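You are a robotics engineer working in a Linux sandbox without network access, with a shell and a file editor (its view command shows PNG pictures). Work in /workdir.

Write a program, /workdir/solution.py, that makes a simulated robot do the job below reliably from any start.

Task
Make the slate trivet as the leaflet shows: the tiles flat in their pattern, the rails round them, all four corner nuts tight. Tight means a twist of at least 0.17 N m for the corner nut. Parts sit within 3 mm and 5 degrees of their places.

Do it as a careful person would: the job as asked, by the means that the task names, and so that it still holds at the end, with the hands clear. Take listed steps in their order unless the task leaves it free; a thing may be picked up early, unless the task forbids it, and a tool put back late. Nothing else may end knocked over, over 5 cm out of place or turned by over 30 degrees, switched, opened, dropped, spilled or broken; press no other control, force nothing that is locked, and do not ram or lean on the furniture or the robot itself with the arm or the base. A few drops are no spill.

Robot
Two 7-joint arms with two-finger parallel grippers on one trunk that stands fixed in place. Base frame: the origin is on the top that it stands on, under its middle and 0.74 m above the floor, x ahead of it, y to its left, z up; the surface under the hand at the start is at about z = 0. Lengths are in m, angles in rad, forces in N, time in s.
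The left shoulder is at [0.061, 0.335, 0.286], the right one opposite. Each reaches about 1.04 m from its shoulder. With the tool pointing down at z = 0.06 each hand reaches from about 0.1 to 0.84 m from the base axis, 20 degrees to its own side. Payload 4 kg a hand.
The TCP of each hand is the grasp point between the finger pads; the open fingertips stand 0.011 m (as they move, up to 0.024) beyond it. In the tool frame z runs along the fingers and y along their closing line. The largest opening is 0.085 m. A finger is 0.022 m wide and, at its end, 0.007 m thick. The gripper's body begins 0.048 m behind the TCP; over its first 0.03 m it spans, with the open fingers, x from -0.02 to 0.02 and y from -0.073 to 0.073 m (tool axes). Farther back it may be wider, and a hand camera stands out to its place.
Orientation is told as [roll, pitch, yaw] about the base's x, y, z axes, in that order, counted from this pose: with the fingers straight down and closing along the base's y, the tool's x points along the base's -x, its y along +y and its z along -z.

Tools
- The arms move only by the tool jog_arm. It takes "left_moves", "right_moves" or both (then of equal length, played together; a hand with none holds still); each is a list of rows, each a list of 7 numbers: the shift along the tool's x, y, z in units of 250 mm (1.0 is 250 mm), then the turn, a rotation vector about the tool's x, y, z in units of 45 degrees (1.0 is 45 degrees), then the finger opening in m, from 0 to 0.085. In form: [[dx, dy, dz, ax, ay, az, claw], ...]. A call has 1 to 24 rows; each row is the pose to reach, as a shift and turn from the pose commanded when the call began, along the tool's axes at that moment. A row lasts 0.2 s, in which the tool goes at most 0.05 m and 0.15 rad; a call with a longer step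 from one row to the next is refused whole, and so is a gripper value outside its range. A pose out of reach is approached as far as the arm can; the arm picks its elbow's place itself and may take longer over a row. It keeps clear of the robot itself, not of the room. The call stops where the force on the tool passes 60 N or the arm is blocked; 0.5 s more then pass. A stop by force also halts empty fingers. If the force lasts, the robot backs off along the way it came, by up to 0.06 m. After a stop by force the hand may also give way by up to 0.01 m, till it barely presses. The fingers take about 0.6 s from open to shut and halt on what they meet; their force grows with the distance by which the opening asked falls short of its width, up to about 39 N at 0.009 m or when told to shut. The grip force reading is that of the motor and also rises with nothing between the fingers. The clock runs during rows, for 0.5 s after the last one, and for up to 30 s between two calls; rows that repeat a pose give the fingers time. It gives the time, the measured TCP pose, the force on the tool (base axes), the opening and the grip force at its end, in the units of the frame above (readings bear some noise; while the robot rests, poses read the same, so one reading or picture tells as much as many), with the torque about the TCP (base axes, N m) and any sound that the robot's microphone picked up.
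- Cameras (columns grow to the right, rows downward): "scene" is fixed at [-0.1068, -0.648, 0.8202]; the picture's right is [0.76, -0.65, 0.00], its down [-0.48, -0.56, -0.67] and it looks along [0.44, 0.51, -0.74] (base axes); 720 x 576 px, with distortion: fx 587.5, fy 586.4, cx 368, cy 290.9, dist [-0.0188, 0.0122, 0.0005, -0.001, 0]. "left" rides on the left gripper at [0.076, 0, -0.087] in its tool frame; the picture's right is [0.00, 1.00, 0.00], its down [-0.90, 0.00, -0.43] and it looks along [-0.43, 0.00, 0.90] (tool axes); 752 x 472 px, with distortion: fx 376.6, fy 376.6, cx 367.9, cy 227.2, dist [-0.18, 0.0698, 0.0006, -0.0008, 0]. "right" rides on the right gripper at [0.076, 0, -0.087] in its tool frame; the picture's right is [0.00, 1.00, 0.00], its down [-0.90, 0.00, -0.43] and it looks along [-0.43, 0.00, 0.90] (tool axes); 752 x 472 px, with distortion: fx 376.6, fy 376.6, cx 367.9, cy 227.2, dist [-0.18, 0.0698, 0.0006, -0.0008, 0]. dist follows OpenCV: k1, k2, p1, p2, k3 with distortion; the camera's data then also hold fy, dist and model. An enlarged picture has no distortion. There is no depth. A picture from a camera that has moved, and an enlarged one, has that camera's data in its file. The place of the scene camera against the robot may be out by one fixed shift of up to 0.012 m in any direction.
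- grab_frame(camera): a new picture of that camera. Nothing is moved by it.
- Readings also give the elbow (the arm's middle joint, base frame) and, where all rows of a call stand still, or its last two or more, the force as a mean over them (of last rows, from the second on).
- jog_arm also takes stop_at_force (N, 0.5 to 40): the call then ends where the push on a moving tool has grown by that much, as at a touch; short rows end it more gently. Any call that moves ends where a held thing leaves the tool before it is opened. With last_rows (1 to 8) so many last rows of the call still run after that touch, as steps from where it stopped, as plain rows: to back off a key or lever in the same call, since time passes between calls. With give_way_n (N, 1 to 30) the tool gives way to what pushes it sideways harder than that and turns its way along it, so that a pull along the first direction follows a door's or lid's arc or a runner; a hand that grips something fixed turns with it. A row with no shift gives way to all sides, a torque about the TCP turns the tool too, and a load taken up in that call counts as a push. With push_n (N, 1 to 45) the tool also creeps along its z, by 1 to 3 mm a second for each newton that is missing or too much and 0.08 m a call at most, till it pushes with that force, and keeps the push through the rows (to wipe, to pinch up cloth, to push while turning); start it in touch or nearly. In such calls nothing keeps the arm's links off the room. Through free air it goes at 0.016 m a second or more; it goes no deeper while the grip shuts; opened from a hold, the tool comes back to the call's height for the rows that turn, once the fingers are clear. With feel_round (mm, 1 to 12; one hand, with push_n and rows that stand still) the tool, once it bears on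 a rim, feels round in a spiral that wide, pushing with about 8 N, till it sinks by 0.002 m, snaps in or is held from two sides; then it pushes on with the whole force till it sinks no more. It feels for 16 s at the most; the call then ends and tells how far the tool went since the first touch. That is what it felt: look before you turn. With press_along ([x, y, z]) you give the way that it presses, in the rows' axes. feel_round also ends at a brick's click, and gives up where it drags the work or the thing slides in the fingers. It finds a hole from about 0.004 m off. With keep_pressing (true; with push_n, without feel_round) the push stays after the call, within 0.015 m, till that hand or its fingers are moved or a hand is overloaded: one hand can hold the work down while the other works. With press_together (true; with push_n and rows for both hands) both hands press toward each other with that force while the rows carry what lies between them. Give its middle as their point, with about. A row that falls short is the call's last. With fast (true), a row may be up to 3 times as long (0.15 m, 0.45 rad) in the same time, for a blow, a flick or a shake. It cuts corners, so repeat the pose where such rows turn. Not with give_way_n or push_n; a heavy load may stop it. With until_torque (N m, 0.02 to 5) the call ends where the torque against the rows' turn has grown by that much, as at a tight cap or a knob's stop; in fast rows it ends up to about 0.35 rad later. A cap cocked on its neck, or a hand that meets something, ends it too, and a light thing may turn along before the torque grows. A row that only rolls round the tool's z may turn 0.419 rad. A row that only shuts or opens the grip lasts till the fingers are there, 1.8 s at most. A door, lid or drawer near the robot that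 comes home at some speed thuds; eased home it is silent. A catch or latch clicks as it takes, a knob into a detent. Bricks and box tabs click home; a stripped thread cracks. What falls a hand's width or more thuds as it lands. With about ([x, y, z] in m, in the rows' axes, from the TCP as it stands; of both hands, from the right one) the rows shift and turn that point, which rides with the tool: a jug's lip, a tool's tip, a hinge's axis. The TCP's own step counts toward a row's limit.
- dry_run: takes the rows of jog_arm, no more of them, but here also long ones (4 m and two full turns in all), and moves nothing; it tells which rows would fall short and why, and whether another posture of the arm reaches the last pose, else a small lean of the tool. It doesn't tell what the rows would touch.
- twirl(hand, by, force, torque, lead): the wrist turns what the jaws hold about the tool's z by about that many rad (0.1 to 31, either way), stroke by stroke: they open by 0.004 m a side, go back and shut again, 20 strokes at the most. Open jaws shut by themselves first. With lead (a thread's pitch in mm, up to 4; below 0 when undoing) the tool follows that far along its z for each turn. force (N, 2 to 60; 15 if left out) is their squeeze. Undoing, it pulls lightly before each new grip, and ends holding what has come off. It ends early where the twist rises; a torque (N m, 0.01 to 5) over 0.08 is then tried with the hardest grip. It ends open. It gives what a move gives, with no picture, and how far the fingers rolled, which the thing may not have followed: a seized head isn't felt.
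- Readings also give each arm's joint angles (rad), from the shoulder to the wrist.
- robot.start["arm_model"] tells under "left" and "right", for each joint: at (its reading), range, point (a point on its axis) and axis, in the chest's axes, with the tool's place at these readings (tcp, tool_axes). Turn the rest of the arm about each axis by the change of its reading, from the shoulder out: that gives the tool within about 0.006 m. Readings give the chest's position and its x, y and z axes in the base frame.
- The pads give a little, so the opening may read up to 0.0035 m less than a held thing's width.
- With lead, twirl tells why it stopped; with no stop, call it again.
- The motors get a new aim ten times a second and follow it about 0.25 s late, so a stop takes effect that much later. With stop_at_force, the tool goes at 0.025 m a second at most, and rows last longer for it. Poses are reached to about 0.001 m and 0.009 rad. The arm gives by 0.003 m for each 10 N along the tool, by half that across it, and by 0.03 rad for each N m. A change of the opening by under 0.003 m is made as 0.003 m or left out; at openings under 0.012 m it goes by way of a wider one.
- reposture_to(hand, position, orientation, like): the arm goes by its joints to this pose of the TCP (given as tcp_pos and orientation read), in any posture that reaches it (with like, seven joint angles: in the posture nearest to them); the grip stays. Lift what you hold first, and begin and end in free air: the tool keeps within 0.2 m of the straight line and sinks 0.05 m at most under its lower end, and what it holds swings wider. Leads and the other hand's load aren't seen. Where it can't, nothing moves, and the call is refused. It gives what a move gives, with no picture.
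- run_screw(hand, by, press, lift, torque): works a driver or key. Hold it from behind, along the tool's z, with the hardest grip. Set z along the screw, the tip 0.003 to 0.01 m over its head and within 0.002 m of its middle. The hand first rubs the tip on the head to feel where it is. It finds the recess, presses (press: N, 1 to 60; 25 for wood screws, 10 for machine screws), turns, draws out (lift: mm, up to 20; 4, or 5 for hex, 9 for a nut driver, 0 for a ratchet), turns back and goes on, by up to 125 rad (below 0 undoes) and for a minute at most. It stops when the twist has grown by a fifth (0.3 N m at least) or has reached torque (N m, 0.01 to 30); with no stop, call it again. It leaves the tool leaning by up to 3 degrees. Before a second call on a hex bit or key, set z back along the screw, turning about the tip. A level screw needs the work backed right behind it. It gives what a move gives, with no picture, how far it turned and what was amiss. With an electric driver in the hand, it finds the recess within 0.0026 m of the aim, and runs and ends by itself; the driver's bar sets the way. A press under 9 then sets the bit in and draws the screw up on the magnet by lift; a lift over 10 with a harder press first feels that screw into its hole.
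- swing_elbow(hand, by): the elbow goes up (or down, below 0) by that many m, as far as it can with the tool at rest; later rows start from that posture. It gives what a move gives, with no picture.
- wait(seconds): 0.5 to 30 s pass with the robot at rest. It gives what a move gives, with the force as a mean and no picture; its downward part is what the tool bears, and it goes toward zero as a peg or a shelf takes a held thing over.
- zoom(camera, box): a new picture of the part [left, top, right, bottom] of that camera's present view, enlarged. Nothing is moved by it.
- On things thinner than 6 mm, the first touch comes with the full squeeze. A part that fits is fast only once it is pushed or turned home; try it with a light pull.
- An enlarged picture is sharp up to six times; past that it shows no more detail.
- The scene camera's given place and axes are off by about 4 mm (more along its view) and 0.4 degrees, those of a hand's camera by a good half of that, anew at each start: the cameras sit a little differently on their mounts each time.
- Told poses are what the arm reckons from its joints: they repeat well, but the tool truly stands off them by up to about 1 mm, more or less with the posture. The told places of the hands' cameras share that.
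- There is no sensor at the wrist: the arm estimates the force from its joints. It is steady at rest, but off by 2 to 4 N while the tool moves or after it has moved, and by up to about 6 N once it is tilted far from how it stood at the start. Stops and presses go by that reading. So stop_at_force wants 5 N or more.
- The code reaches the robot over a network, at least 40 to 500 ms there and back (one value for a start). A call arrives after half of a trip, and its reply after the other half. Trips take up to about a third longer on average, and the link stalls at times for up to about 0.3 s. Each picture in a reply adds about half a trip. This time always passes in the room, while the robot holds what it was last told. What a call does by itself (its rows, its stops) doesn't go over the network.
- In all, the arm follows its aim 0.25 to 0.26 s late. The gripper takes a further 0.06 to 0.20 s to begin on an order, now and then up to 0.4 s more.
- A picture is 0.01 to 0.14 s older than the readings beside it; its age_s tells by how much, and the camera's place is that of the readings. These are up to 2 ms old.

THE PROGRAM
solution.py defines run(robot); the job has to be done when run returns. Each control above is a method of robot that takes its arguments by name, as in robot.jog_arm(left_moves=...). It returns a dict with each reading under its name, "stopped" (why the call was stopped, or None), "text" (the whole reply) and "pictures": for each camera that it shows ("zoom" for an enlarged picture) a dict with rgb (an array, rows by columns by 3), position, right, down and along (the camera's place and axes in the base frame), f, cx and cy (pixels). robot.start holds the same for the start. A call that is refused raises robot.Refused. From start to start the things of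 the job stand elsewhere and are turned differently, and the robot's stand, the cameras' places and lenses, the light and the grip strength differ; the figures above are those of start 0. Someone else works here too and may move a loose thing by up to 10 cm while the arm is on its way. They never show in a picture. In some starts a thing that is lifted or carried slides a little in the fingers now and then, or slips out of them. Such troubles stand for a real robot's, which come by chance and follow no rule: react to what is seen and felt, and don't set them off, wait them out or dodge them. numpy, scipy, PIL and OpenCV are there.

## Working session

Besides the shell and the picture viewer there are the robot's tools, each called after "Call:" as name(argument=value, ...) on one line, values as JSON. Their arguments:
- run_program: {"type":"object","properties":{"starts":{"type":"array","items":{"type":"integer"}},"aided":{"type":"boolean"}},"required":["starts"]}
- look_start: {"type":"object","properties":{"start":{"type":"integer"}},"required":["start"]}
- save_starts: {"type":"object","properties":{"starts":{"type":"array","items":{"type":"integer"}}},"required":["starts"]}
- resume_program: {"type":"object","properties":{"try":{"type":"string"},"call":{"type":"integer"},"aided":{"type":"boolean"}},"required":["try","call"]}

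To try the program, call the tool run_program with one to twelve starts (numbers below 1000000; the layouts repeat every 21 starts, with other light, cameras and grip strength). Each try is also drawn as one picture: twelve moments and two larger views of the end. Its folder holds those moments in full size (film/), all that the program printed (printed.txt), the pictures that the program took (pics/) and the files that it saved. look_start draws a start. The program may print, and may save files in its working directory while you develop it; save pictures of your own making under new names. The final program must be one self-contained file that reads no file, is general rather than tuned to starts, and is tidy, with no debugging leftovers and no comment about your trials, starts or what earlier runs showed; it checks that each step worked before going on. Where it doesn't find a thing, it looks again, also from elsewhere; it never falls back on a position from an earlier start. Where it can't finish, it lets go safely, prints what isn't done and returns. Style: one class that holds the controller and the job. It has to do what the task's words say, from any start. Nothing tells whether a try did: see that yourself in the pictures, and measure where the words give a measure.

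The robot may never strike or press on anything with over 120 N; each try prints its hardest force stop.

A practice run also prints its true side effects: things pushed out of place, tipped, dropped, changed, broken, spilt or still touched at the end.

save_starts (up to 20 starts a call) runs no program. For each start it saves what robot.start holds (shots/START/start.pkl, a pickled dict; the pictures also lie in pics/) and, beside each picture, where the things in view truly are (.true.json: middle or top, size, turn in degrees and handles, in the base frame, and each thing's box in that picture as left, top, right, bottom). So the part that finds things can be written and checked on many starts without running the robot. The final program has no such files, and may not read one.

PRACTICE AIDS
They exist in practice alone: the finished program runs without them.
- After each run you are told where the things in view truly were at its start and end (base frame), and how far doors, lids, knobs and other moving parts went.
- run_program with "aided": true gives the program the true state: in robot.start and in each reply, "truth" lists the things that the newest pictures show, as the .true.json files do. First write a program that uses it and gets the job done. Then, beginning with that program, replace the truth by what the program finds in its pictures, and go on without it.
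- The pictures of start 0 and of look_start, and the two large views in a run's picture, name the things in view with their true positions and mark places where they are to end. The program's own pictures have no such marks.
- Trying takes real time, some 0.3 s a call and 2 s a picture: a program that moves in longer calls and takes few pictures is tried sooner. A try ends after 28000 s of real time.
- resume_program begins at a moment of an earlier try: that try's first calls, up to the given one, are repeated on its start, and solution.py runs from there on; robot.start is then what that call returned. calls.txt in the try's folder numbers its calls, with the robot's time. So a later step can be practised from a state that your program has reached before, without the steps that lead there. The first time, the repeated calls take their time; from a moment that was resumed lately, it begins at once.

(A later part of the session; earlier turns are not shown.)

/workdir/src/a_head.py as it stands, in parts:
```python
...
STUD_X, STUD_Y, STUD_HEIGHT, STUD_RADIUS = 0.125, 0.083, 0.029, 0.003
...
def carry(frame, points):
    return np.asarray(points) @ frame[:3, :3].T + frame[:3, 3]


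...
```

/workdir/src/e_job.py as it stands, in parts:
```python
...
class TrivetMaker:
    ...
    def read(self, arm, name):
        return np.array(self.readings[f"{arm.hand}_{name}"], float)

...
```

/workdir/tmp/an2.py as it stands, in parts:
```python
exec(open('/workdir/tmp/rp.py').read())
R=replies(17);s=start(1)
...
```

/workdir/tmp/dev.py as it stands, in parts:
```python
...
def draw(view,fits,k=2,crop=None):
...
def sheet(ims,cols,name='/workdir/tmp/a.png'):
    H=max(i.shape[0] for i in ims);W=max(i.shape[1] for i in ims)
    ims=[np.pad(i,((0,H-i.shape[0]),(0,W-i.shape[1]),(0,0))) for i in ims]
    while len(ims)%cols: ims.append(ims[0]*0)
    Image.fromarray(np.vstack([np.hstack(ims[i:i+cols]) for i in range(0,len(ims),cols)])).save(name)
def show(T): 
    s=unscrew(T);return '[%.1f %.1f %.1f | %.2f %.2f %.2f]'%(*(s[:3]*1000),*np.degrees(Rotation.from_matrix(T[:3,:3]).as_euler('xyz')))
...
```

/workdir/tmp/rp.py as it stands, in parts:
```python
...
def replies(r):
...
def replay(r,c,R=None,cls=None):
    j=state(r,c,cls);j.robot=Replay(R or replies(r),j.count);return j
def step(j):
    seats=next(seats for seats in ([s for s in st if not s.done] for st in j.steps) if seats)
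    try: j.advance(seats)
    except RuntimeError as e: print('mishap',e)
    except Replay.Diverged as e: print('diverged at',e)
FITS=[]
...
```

```bash
cd /workdir; cat > tmp/an3.py <<'P'
exec(open('/workdir/tmp/rp.py').read())
R=replies(17)
ims=[]
for c in (456,461,469,479,488,512):
    j=replay(17,c,R);FITS.clear();print('state',j.count,show(j.board))
    if c==469 or c==479: j.robot.count=j.count
    arm=j.arms[0]
    if arm.load: print('grip before',show(arm.load.grip));ld_=arm.load
    step(j)
    for v,m,r,g in FITS:
        if hasattr(r,'edges') and (len(m.edges)>100 or len(m.edges)<70): print('   fit',len(m.edges),show(r.frame),'share %.2f whole %.2f seen %d'%(r.share,r.whole,r.seen),r.doubt*1000)
    print('stud',carry(j.board,[(-STUD_X,-STUD_Y,0)])*1000)
    views=[]
    for v,m,r,g in FITS:
        if not any(v.rgb is u.rgb for u in views): views.append(v)
    for v in views: ims.append(draw(v,[r for u,m,r,g in FITS if u.rgb is v.rgb and r.share>.5],2,(200,200,560,472)))
sheet(ims[:9],3)
P
python tmp/an3.py
```

```text
state 456 [445.7 0.3 20.0 | 0.15 -0.22 87.25]
   fit 60 [464.7 266.4 0.3 | 0.00 -0.00 -0.00] share 0.97 whole 1.00 seen 36 [0.2295 0.1219 0.4622 0.0001 0.0001 0.0001]
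   fit 60 [464.8 266.3 0.1 | -0.00 0.00 -0.00] share 0.97 whole 1.00 seen 36 [0.1631 0.1201 0.2918 0.0001 0.0001 0.0001]
stud [[ 522.625  -128.5838   19.2625]]
state 461 [445.7 0.3 20.0 | 0.15 -0.22 87.25]
grip before [0.4 -0.0 25.7 | 180.00 0.00 -0.00]
mishap the nut stopped 8 mm above its place
   fit 60 [368.7 130.0 90.2 | -179.82 0.19 14.99] share 0.88 whole 0.69 seen 25 [0.4682 0.1147 0.6317 1.9935 5.8563 0.0001]
   fit 1914 [445.7 0.3 19.4 | -0.03 0.14 87.22] share 0.89 whole 0.43 seen 210 [0.0767 0.0439 0.1007 1.4186 1.141  0.6925]
stud [[ 522.5407 -128.5456   19.7246]]
state 461 [445.7 0.3 20.0 | 0.15 -0.22 87.25]
grip before [0.4 -0.0 25.7 | 180.00 0.00 -0.00]
mishap the nut stopped 8 mm above its place
   fit 60 [368.7 130.0 90.2 | -179.82 0.19 14.99] share 0.88 whole 0.69 seen 25 [0.4682 0.1147 0.6317 1.9935 5.8563 0.0001]
   fit 1914 [445.7 0.3 19.4 | -0.03 0.14 87.22] share 0.89 whole 0.43 seen 210 [0.0767 0.0439 0.1007 1.4186 1.141  0.6925]
stud [[ 522.5407 -128.5456   19.7246]]
state 471 [445.7 0.3 19.4 | -0.03 0.14 87.22]
grip before [-0.8 -0.2 26.1 | 179.99 -0.07 -72.00]
mishap the nut stopped 8 mm above its place
   fit 60 [369.0 128.9 89.7 | 179.60 0.01 15.39] share 1.00 whole 0.72 seen 26 [0.4231 0.1274 0.5709 1.9923 5.8699 0.0001]
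   fit 1914 [445.7 0.4 19.7 | -0.11 0.02 87.25] share 0.86 whole 0.42 seen 207 [0.0775 0.0435 0.0997 1.4288 1.1061 0.6961]
stud [[ 522.5653 -128.4612   19.9453]]
state 488 [445.5 0.1 19.2 | 0.10 0.07 87.23]
mishap the nut isn't tight yet (2.9 mm above the rail)
   fit 1974 [445.5 0.3 19.7 | -0.11 0.26 87.41] share 0.83 whole 0.38 seen 197 [0.0848 0.0828 0.1531 1.4985 1.3953 0.8933]
   fit 60 [368.2 128.8 42.6 | -0.11 0.26 87.41] share 0.97 whole 1.00 seen 36 [0.2386 0.1065 0.4739 0.0001 0.0001 0.0001]
   fit 60 [368.2 129.0 43.1 | -0.11 0.26 87.41] share 0.94 whole 1.00 seen 36 [0.2284 0.1133 0.4281 0.0001 0.0001 0.0001]
   fit 60 [368.2 129.0 43.3 | -0.11 0.26 87.41] share 1.00 whole 1.00 seen 36 [0.2254 0.1078 0.4232 0.0001 0.0001 0.0001]
   fit 1974 [445.2 0.4 19.4 | -0.05 0.04 87.53] share 0.88 whole 0.23 seen 134 [0.0615 0.1009 0.233  2.4277 2.3234 1.0843]
   fit 60 [367.7 129.0 38.1 | -0.05 0.04 87.53] share 0.94 whole 1.00 seen 36 [0.1895 0.1985 0.4599 0.0001 0.0001 0.0001]
   fit 60 [367.8 128.8 38.3 | -0.05 0.04 87.53] share 0.94 whole 1.00 seen 36 [0.1877 0.1981 0.4641 0.0001 0.0001 0.0001]
   fit 60 [368.0 128.8 38.5 | -0.05 0.04 87.53] share 0.89 whole 1.00 seen 36 [0.1903 0.1989 0.4604 0.0001 0.0001 0.0001]
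stud [[ 522.7384 -128.0735   19.5503]]
state 488 [445.5 0.1 19.2 | 0.10 0.07 87.23]
mishap the nut isn't tight yet (2.9 mm above the rail)
   fit 1974 [445.5 0.3 19.7 | -0.11 0.26 87.41] share 0.83 whole 0.38 seen 197 [0.0848 0.0828 0.1531 1.4985 1.3953 0.8933]
   fit 60 [368.2 128.8 42.6 | -0.11 0.26 87.41] share 0.97 whole 1.00 seen 36 [0.2386 0.1065 0.4739 0.0001 0.0001 0.0001]
   fit 60 [368.2 129.0 43.1 | -0.11 0.26 87.41] share 0.94 whole 1.00 seen 36 [0.2284 0.1133 0.4281 0.0001 0.0001 0.0001]
   fit 60 [368.2 129.0 43.3 | -0.11 0.26 87.41] share 1.00 whole 1.00 seen 36 [0.2254 0.1078 0.4232 0.0001 0.0001 0.0001]
   fit 1974 [445.2 0.4 19.4 | -0.05 0.04 87.53] share 0.88 whole 0.23 seen 134 [0.0615 0.1009 0.233  2.4277 2.3234 1.0843]
   fit 60 [367.7 129.0 38.1 | -0.05 0.04 87.53] share 0.94 whole 1.00 seen 36 [0.1895 0.1985 0.4599 0.0001 0.0001 0.0001]
   fit 60 [367.8 128.8 38.3 | -0.05 0.04 87.53] share 0.94 whole 1.00 seen 36 [0.1877 0.1981 0.4641 0.0001 0.0001 0.0001]
   fit 60 [368.0 128.8 38.5 | -0.05 0.04 87.53] share 0.89 whole 1.00 seen 36 [0.1903 0.1989 0.4604 0.0001 0.0001 0.0001]
stud [[ 522.7384 -128.0735   19.5503]]
```

View /workdir/tmp/a.png

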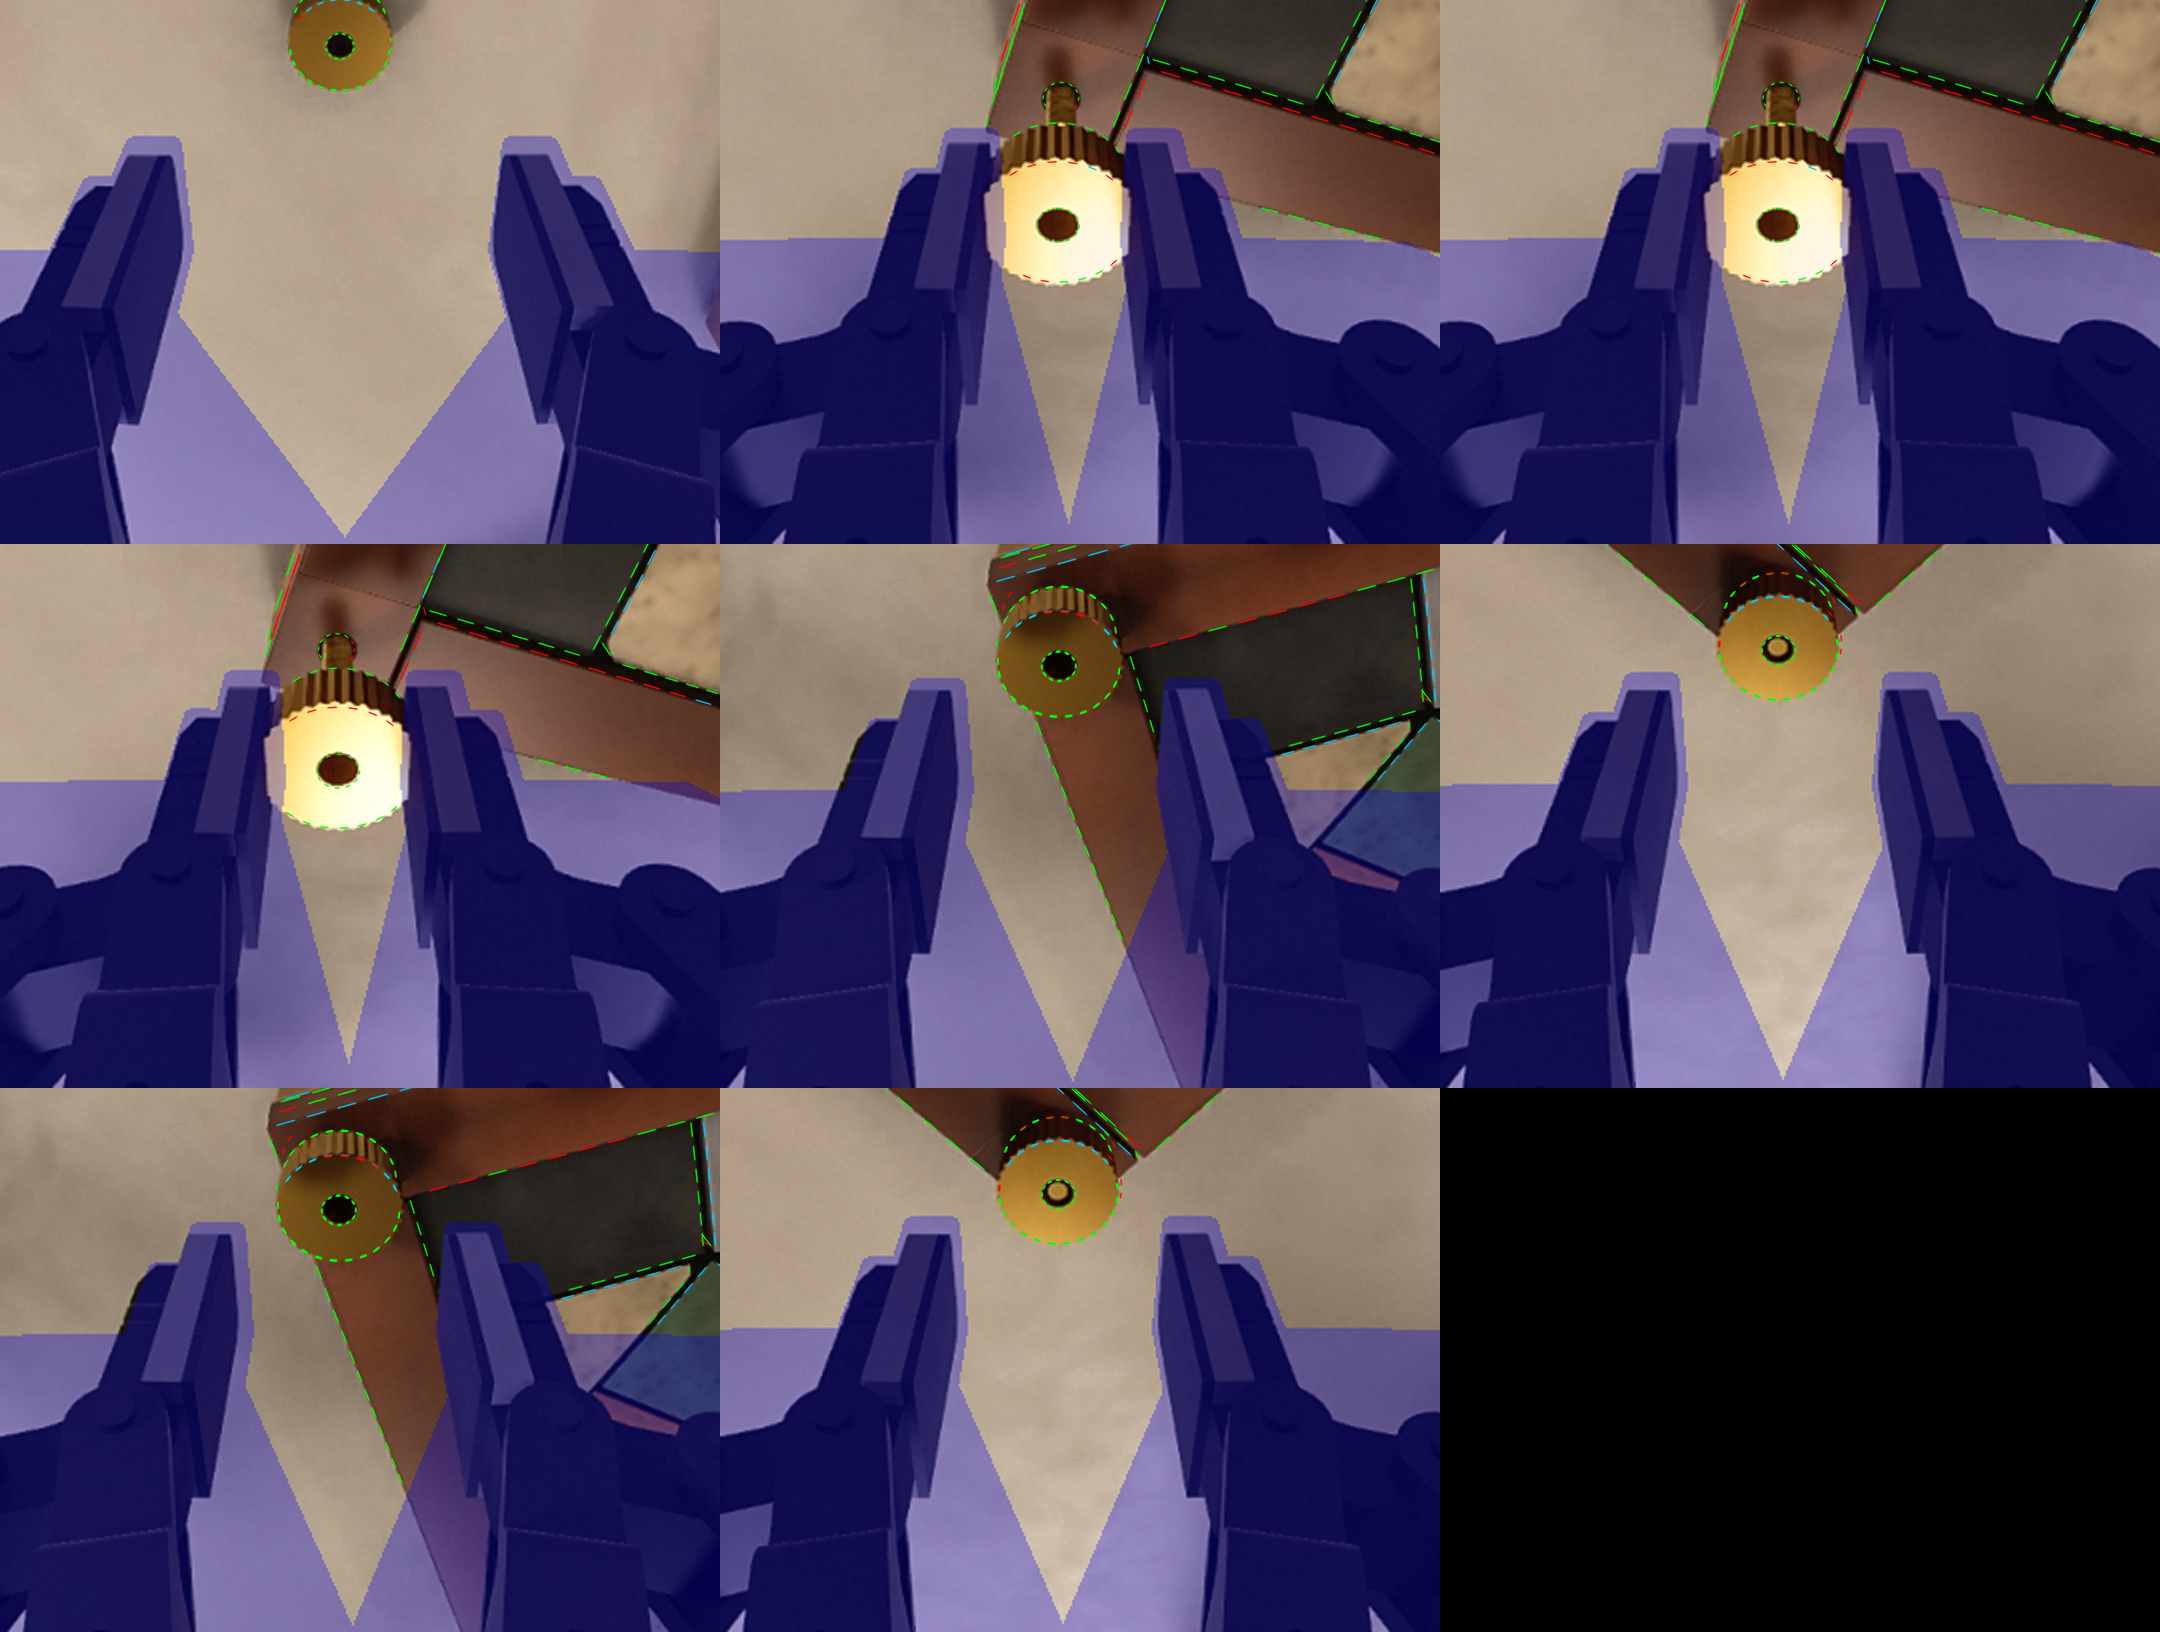

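```bash
cd /workdir; cat > tmp/an3.py <<'P'
exec(open('/workdir/tmp/rp.py').read())
R=replies(17)
ims=[]
for c in (513,532,553,574,592,610):
    j=replay(17,c+8,R);FITS.clear();print('state',j.count,show(j.board))
    step(j)
    for v,m,r,g in FITS:
        if hasattr(r,'edges') and (len(m.edges)>100 or len(m.edges)<70): print('   fit',len(m.edges),show(r.frame),'share %.2f whole %.2f seen %d'%(r.share,r.whole,r.seen),r.doubt*1000, 'stud',carry(r.frame,[(STUD_X,STUD_Y,0)])*1000 if len(m.edges)>100 else '')
    views=[]
    for v,m,r,g in FITS:
        if not any(v.rgb is u.rgb for u in views): views.append(v)
    for v in views:
        v.rgb=255*(v.rgb/255)**.6;v.blocked*=0
        ims.append(draw(v,[],5,(300,190,440,320)))
sheet(ims[:9],3)
P
python tmp/an3.py; ls runs/017_start1/film
```

```text
state 515 [445.2 0.4 19.4 | -0.05 0.04 87.53]
mishap the nut isn't tight yet (3.2 mm above the rail)
   fit 1974 [445.2 0.4 19.8 | -0.15 0.26 87.64] share 0.82 whole 0.39 seen 200 [0.0856 0.0838 0.1554 1.5112 1.4117 0.8951] stud [[367.4111 128.7106  18.9923]]
   fit 60 [367.2 128.8 37.2 | -0.15 0.26 87.64] share 1.00 whole 1.00 seen 36 [0.2297 0.1135 0.4615 0.0001 0.0001 0.0001] stud 
   fit 60 [367.3 128.9 37.3 | -0.15 0.26 87.64] share 1.00 whole 1.00 seen 36 [0.2299 0.1122 0.4619 0.0001 0.0001 0.0001] stud 
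   fit 60 [367.3 128.9 37.6 | -0.15 0.26 87.64] share 1.00 whole 1.00 seen 36 [0.2289 0.1131 0.4622 0.0001 0.0001 0.0001] stud 
   fit 1974 [445.0 0.6 19.1 | -0.01 0.13 87.60] share 0.94 whole 0.22 seen 127 [0.059  0.1029 0.2469 2.3977 2.3292 1.0881] stud [[367.2752 128.9958  18.7792]]
   fit 60 [367.3 129.1 37.8 | -0.01 0.13 87.60] share 0.92 whole 1.00 seen 36 [0.1875 0.1886 0.4509 0.0001 0.0001 0.0001] stud 
   fit 60 [367.4 129.1 38.0 | -0.01 0.13 87.60] share 0.94 whole 1.00 seen 36 [0.1901 0.1893 0.449  0.0001 0.0001 0.0001] stud 
   fit 60 [367.4 129.0 38.2 | -0.01 0.13 87.60] share 0.94 whole 1.00 seen 36 [0.1884 0.1881 0.4467 0.0001 0.0001 0.0001] stud 
state 534 [445.0 0.6 19.1 | -0.01 0.13 87.60]
mishap the nut isn't tight yet (3.0 mm above the rail)
   fit 1974 [444.8 0.4 19.7 | -0.11 0.24 87.63] share 0.86 whole 0.39 seen 203 [0.0857 0.086  0.1578 1.5219 1.3766 0.8992] stud [[367.002  128.7206  19.0305]]
   fit 60 [366.7 128.8 37.2 | -0.11 0.24 87.63] share 0.97 whole 1.00 seen 36 [0.2294 0.1106 0.458  0.0001 0.0001 0.0001] stud 
   fit 60 [366.7 128.8 37.4 | -0.11 0.24 87.63] share 0.97 whole 1.00 seen 36 [0.2275 0.1101 0.4533 0.0001 0.0001 0.0001] stud 
   fit 60 [366.8 128.9 37.6 | -0.11 0.24 87.63] share 0.97 whole 1.00 seen 36 [0.2296 0.1116 0.4583 0.0001 0.0001 0.0001] stud 
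   fit 1974 [444.8 0.6 19.3 | 0.02 0.13 87.63] share 0.94 whole 0.22 seen 126 [0.0618 0.1065 0.2587 2.4413 2.3772 1.1434] stud [[367.0888 128.9048  19.0653]]
   fit 60 [367.1 129.1 38.1 | 0.02 0.13 87.63] share 0.97 whole 1.00 seen 36 [0.1984 0.1744 0.4501 0.0001 0.0001 0.0001] stud 
   fit 60 [367.1 129.0 38.2 | 0.02 0.13 87.63] share 0.97 whole 1.00 seen 36 [0.1963 0.1738 0.4474 0.0001 0.0001 0.0001] stud 
   fit 60 [367.2 128.9 38.4 | 0.02 0.13 87.63] share 0.94 whole 1.00 seen 36 [0.1974 0.1758 0.448  0.0001 0.0001 0.0001] stud 
state 555 [444.8 0.6 19.3 | 0.02 0.13 87.63]
mishap the nut isn't tight yet (3.0 mm above the rail)
   fit 1974 [444.5 0.6 19.9 | -0.09 0.21 87.68] share 0.85 whole 0.39 seen 202 [0.0875 0.0851 0.1528 1.4964 1.3913 0.9071] stud [[366.6623 128.8268  19.3344]]
   fit 60 [366.4 128.9 37.3 | -0.09 0.21 87.68] share 0.97 whole 1.00 seen 36 [0.2351 0.1156 0.4618 0.0001 0.0001 0.0001] stud 
   fit 60 [366.4 129.0 37.6 | -0.09 0.21 87.68] share 0.97 whole 1.00 seen 36 [0.2325 0.1155 0.4539 0.0001 0.0001 0.0001] stud 
   fit 60 [366.5 129.0 37.7 | -0.09 0.21 87.68] share 0.97 whole 1.00 seen 36 [0.2341 0.1154 0.4586 0.0001 0.0001 0.0001] stud 
   fit 1974 [444.6 0.7 19.3 | 0.03 0.12 87.63] share 0.96 whole 0.22 seen 126 [0.063  0.1159 0.2662 2.4696 2.3734 1.1705] stud [[366.8104 128.9885  19.0304]]
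   fit 60 [366.9 129.0 38.1 | 0.03 0.12 87.63] share 0.94 whole 1.00 seen 36 [0.2022 0.1789 0.467  0.0001 0.0001 0.0001] stud 
   fit 60 [366.9 129.0 38.3 | 0.03 0.12 87.63] share 0.94 whole 1.00 seen 36 [0.1999 0.1749 0.4474 0.0001 0.0001 0.0001] stud 
   fit 60 [367.0 129.0 38.5 | 0.03 0.12 87.63] share 0.94 whole 1.00 seen 36 [0.198  0.1746 0.4445 0.0001 0.0001 0.0001] stud 
state 576 [444.6 0.7 19.3 | 0.03 0.12 87.63]
mishap the nut isn't tight yet (3.1 mm above the rail)
   fit 1974 [444.9 0.5 19.6 | -0.09 0.20 87.74] share 0.85 whole 0.39 seen 201 [0.0845 0.0829 0.1506 1.5081 1.3658 0.9077] stud [[366.9352 128.7268  19.0239]]
   fit 60 [366.6 128.8 37.0 | -0.09 0.20 87.74] share 0.94 whole 1.00 seen 36 [0.2302 0.1182 0.4561 0.0001 0.0001 0.0001] stud 
   fit 60 [366.7 128.8 37.3 | -0.09 0.20 87.74] share 0.94 whole 1.00 seen 36 [0.2302 0.1192 0.4559 0.0001 0.0001 0.0001] stud 
   fit 60 [366.8 128.9 37.5 | -0.09 0.20 87.74] share 0.92 whole 1.00 seen 36 [0.2308 0.1184 0.4571 0.0001 0.0001 0.0001] stud 
   fit 1974 [444.6 1.1 19.1 | 0.03 0.12 87.71] share 0.97 whole 0.22 seen 123 [0.0621 0.1195 0.2694 2.5032 2.4369 1.1836] stud [[366.6964 129.305   18.8721]]
   fit 60 [366.7 129.4 38.0 | 0.03 0.12 87.71] share 0.97 whole 1.00 seen 36 [0.2032 0.1738 0.4571 0.0001 0.0001 0.0001] stud 
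   fit 60 [366.8 129.3 38.2 | 0.03 0.12 87.71] share 0.92 whole 1.00 seen 36 [0.2058 0.1732 0.4591 0.0001 0.0001 0.0001] stud 
   fit 60 [366.8 129.3 38.5 | 0.03 0.12 87.71] share 0.97 whole 1.00 seen 36 [0.1987 0.1636 0.4528 0.0001 0.0001 0.0001] stud 
state 594 [444.6 1.1 19.1 | 0.03 0.12 87.71]
mishap the nut isn't tight yet (5.2 mm above the rail)
   fit 1974 [444.7 0.6 19.8 | -0.06 0.17 87.72] share 0.84 whole 0.39 seen 199 [0.0868 0.0856 0.1576 1.5767 1.3842 0.9225] stud [[366.6958 128.7853  19.3048]]
   fit 60 [366.3 128.8 37.3 | -0.06 0.17 87.72] share 1.00 whole 1.00 seen 36 [0.2313 0.1135 0.455  0.0001 0.0001 0.0001] stud 
   fit 60 [366.4 128.9 37.5 | -0.06 0.17 87.72] share 0.97 whole 1.00 seen 36 [0.2327 0.1147 0.458  0.0001 0.0001 0.0001] stud 
   fit 60 [366.5 128.9 37.7 | -0.06 0.17 87.72] share 0.97 whole 1.00 seen 36 [0.2334 0.1165 0.4614 0.0001 0.0001 0.0001] stud 
   fit 1974 [442.6 2.0 20.6 | -0.00 0.04 87.43] share 0.87 whole 0.24 seen 133 [0.1258 0.1258 0.3024 2.4215 2.3613 0.8847] stud [[365.2572 130.6265  20.503 ]]
   fit 60 [365.4 130.4 41.4 | -0.00 0.04 87.43] share 0.94 whole 1.00 seen 36 [0.1543 0.2002 0.4664 0.0001 0.0001 0.0001] stud 
   fit 60 [365.3 130.5 41.7 | -0.00 0.04 87.43] share 0.97 whole 1.00 seen 36 [0.1521 0.1987 0.4598 0.0001 0.0001 0.0001] stud 
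   fit 60 [365.3 130.5 41.9 | -0.00 0.04 87.43] share 0.97 whole 1.00 seen 36 [0.1521 0.1975 0.459  0.0001 0.0001 0.0001] stud 
state 610 [442.6 2.0 20.6 | -0.00 0.04 87.43]
mishap the nut isn't tight yet (5.3 mm above the rail)
   fit 1974 [444.8 0.8 19.8 | -0.05 0.14 87.74] share 0.84 whole 0.38 seen 198 [0.091  0.0885 0.1581 1.5736 1.4012 0.9668] stud [[366.8261 129.0212  19.4458]]
   fit 60 [366.4 129.0 37.4 | -0.05 0.14 87.74] share 0.97 whole 1.00 seen 36 [0.2337 0.1077 0.4555 0.0001 0.0001 0.0001] stud 
   fit 60 [366.5 129.1 37.5 | -0.05 0.14 87.74] share 0.97 whole 1.00 seen 36 [0.2356 0.1084 0.4564 0.0001 0.0001 0.0001] stud 
   fit 60 [366.5 129.2 37.9 | -0.05 0.14 87.74] share 0.94 whole 1.00 seen 36 [0.2341 0.1129 0.4746 0.0001 0.0001 0.0001] stud 
   fit 1974 [442.5 2.1 20.7 | 0.04 0.02 87.51] share 0.86 whole 0.21 seen 118 [0.1237 0.1342 0.2994 2.4772 2.4486 1.0277] stud [[364.9598 130.6052  20.749 ]]
   fit 60 [365.1 130.4 41.6 | 0.04 0.02 87.51] share 0.92 whole 1.00 seen 36 [0.1563 0.1986 0.4587 0.0001 0.0001 0.0001] stud 
   fit 60 [365.0 130.5 40.1 | 0.04 0.02 87.51] share 0.81 whole 1.00 seen 36 [0.1589 0.2043 0.4526 0.0001 0.0001 0.0001] stud 
   fit 60 [365.0 130.6 42.0 | 0.04 0.02 87.51] share 0.94 whole 1.00 seen 36 [0.1553 0.1977 0.4581 0.0001 0.0001 0.0001] stud 
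00_0s.png
01_47s.png
02_92s.png
03_134s.png
04_190s.png
05_265s.png
06_414s.png
07_569s.png
08_750s.png
09_881s.png
10_1034s.png
11_1199s.png
```

View /workdir/tmp/a.png

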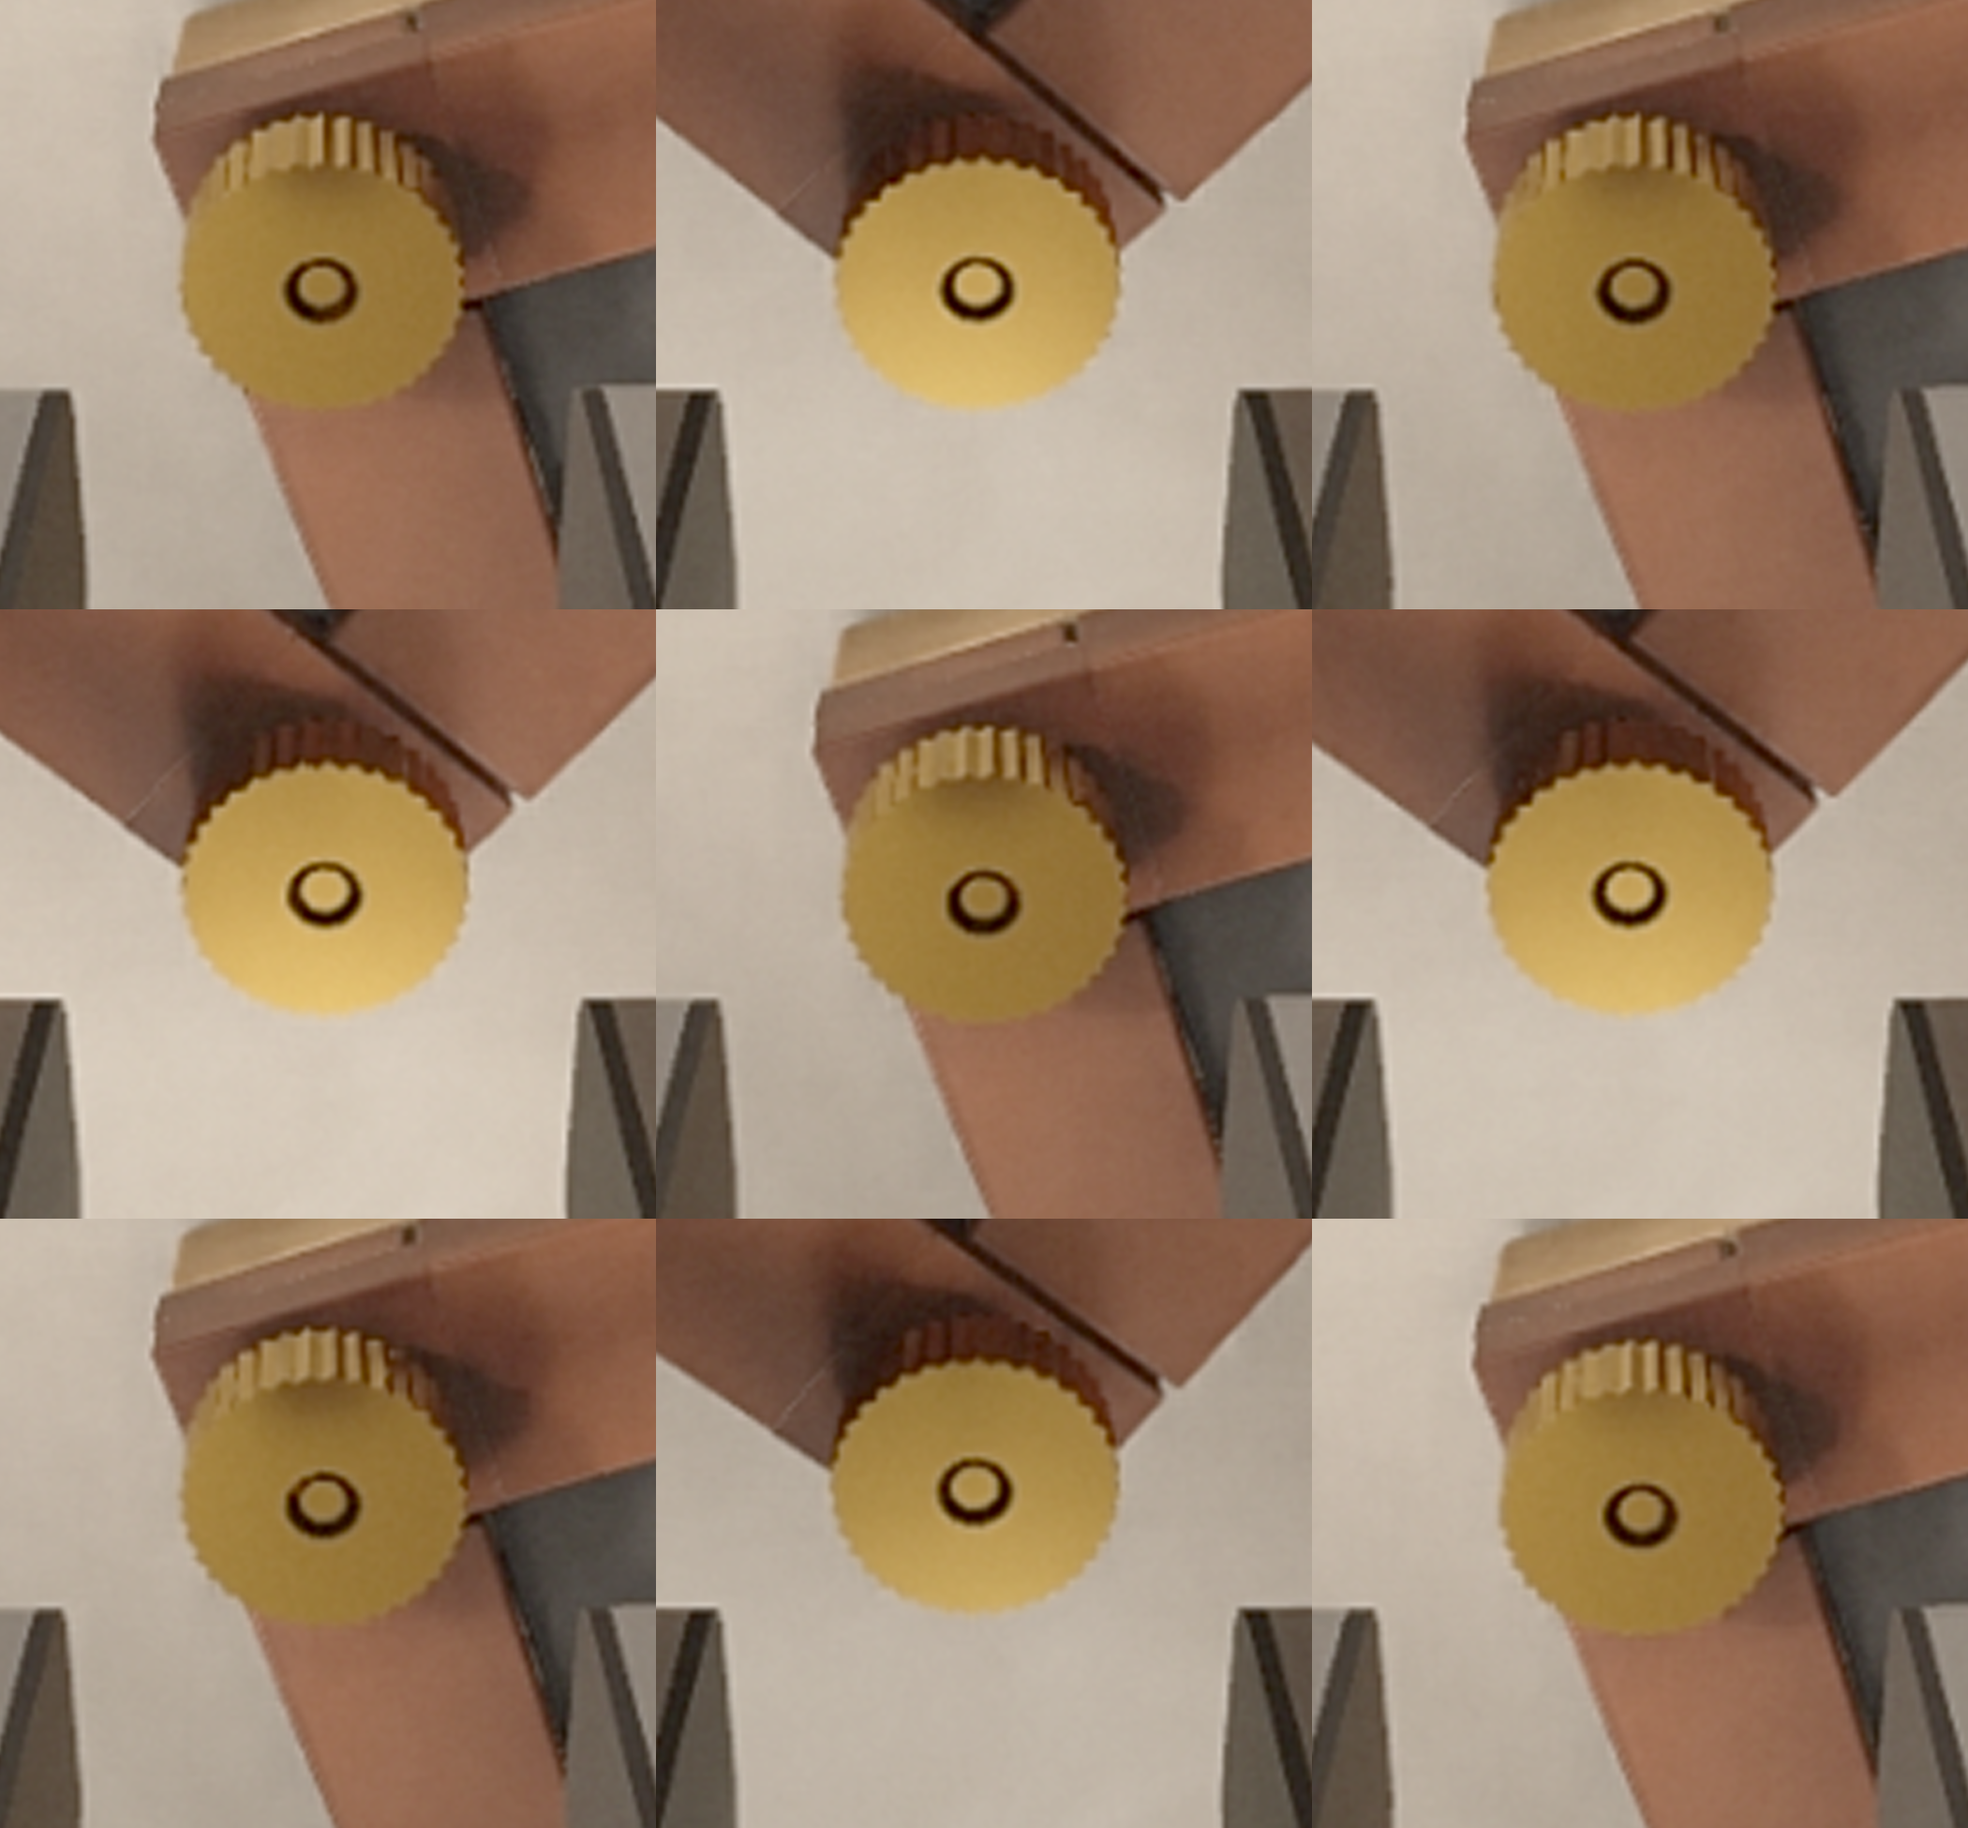

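```bash
cd /workdir; grep -l twirl runs/*/calls.txt; for r in 010 011 012 013 014 015; do echo == $r; grep -n "twirl" runs/${r}_start1/solution.py | head; grep -i -B1 -A3 "rolled" runs/${r}_start1/printed.txt | cut -c1-220 | head -40; done; python - <<'P'
exec(open('/workdir/tmp/rp.py').read())
R=replies(17)
keys=set()
for c,(k,a,d) in R.items():
    for l in d['text'].split('\n'):
        key=l.split(':')[0]
        if key not in keys: keys.add(key);print(c,k,l)
    if k=='twirl': print(c,d['text'].split('\n')[-3:], d['fingers rolled'])
P
```

```text
runs/010_start1/calls.txt
runs/012_start1/calls.txt
runs/013_start1/calls.txt
runs/017_start1/calls.txt
== 010
6:        r=x.up(robot.twirl(hand=h,by=6.28 if k<2 else 31,lead=1.0,torque=.25));x.text(r);x.show(h,'twirl');print(x.st[h+'_orientation'],x.st["left joints allow a turn about the tool's z of"])
start t 73.4 [0.5341, 0.1215, 0.0682] [0. 0. 0.] [0. 0. 0.] F [1.4, 2.5, -3.0] T [-0.48, 0.25, -0.1] open 0.0232 21.8 q [0.312, 0.764, -0.166, 1.564, 0.157, 0.824, 1.08] stopped in row 6 (left hand): the force on the too
    ['fingers rolled: 6.283', 'strokes: 4']
twirl t 104.8 [0.5338, 0.1213, 0.0723] [-0.3 -0.2  4.1] [ 3.9 -1.2 -0. ] F [-0.7, 1.3, 1.3] T [-0.29, 0.07, 0.0] open 0.0355 0.0 q [0.258, 0.77, -0.262, 1.56, 0.25, 0.845, 1.004] 
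[-0.003, -0.004, 1.522] [2.618, -5.061]
    ['fingers rolled: 6.283', 'strokes: 4']
twirl t 136.7 [0.5336, 0.1202, 0.0715] [-0.2 -1.1 -0.8] [ 2.9 -2.1  6. ] F [-0.4, 2.0, 0.1] T [-0.28, 0.13, -0.05] open 0.0355 0.1 q [0.236, 0.777, -0.309, 1.56, 0.3, 0.848, 0.955] 
[-0.005, -0.007, 1.528] [2.618, -5.061]
    ['fingers rolled: 14.835', 'strokes: 6']
twirl t 197.0 [0.5341, 0.1201, 0.0686] [ 0.5 -0.1 -2.9] [    4.     23.3 -2281.9] F [-0.8, 1.2, -0.6] T [-0.23, -0.06, -0.03] open 0.0355 0.1 q [-0.063, 0.969, -0.901, 1.532, 0.836, 1.068, 2.841] 
[0.005, 0.009, -0.754] [2.618, -5.061]
    ['fingers rolled: 12.584', 'strokes: 7', 'stopped: the twist at the wrist rose to the torque asked for']
twirl t 270.7 [0.534, 0.1209, 0.0665] [-0.1  0.8 -2.1] [  18.3  -28.6 2907.8] F [-0.1, 0.3, -0.1] T [-0.12, 0.11, -0.18] open 0.0355 0.0 q [0.298, 0.778, -0.197, 1.548, 0.192, 0.846, 0.419] the twist at the wrist rose to
[0.002, -0.014, 2.154] [2.618, -5.061]
== 011
== 012
== 013
15:    r=x.up(robot.twirl(hand=h,by=3,lead=1.0,torque=.5,force=40));x.text(r);x.show(h,'twirl')
roll 0 1.984 [-0.3, 0.16, 0.08] [0.5, 1.3, 0.7] 0.0355 0.0 []
    ['fingers rolled: 3.002', 'strokes: 3']
twirl t 363.8 [0.5337, 0.1208, 0.0632] [-0.5 -0.2  0.1] [   -9.9    10.1 -1074.9] F [1.5, 0.9, 0.0] T [-0.19, 0.26, 0.06] open 0.0355 0.1 q [0.14, 0.833, -0.476, 1.543, 0.457, 0.892, 1.285] 
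== 014
== 015
1 jog_arm clock: 3.8
1 jog_arm left_tcp_pos: [0.4696, -0.0061, 0.1688]
1 jog_arm left_orientation: [0.004, 0.007, -0.262]
1 jog_arm left_ft_force: [0.8, 3.0, 0.1]
1 jog_arm left_torque: [-0.5, 0.42, -0.19]
1 jog_arm left_opening: 0.0851
1 jog_arm left_grip_force: 0.0
1 jog_arm left_joint angles: [0.387, 0.71, -0.534, 1.389, 0.372, 1.15, 2.433]
1 jog_arm left_elbow: [0.3139, 0.233, 0.6071]
1 jog_arm right_tcp_pos: [0.4921, -0.2308, 0.2698]
1 jog_arm right_orientation: [0.002, -0.002, -0.002]
1 jog_arm right_ft_force: [-0.1, 0.0, 0.0]
1 jog_arm right_torque: [0.0, -0.01, 0.01]
1 jog_arm right_opening: 0.0851
1 jog_arm right_grip_force: 0.1
1 jog_arm right_joint angles: [-0.435, 0.569, -1.08, 1.522, 0.51, 1.354, 2.45]
1 jog_arm right_elbow: [0.258, -0.431, 0.6431]
1 jog_arm left joints allow a turn about the tool's z of: [1.047, -6.283]
1 jog_arm chest position: [-0.0, -0.0001, 0.2858]
1 jog_arm chest axes: [[1.0, -0.0001, 0.0], [0.0001, 1.0, 0.0], [0.0, 0.0, 1.0]]
2 grab_frame taken
10 jog_arm right joints allow a turn about the tool's z of: [6.283, -1.047]
37 jog_arm left_mean force: [0.86, 1.43, 6.27]
37 jog_arm right_mean force: [-0.25, -0.88, -0.79]
98 jog_arm stopped in row 3 (left hand): the force on the tool changed by as much as was asked; the commanded pose now lies on the row's line, as far along as the tool got
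125 jog_arm stopped in row 3 (right hand): the force on the tool changed by as much as was asked; the commanded pose now lies on the row's line, as far along as the tool got
346 jog_arm stopped in row 4 (left hand): the force on the tool changed by as much as was asked; the commanded pose now lies on the row's line, as far along as the tool got
429 jog_arm stopped in row 5 (left hand): the force on the tool changed by as much as was asked; the commanded pose now lies on the row's line, as far along as the tool got
509 twirl fingers rolled: 0.017
509 twirl strokes: 2
509 twirl stopped: the twist at the wrist rose to the torque asked for
509 ['fingers rolled: 0.017', 'strokes: 2', 'stopped: the twist at the wrist rose to the torque asked for'] 0.017
528 ['fingers rolled: 0.035', 'strokes: 2', 'stopped: the twist at the wrist rose to the torque asked for'] 0.035
549 ['fingers rolled: 0.035', 'strokes: 2', 'stopped: the twist at the wrist rose to the torque asked for'] 0.035
570 ['fingers rolled: 0.035', 'strokes: 2', 'stopped: the twist at the wrist rose to the torque asked for'] 0.035
588 ['fingers rolled: 0.035', 'strokes: 2', 'stopped: the twist at the wrist rose to the torque asked for'] 0.035
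606 ['chest axes: [[1.0, 0.0, 0.0], [0.0, 1.0, 0.0], [0.0, 0.0, 1.0]]', 'fingers rolled: 3.002', 'strokes: 3'] 3.002
626 ['chest axes: [[1.0, 0.0, 0.0], [0.0, 1.0, 0.0], [0.0, 0.0, 1.0]]', 'fingers rolled: 3.002', 'strokes: 3'] 3.002
```

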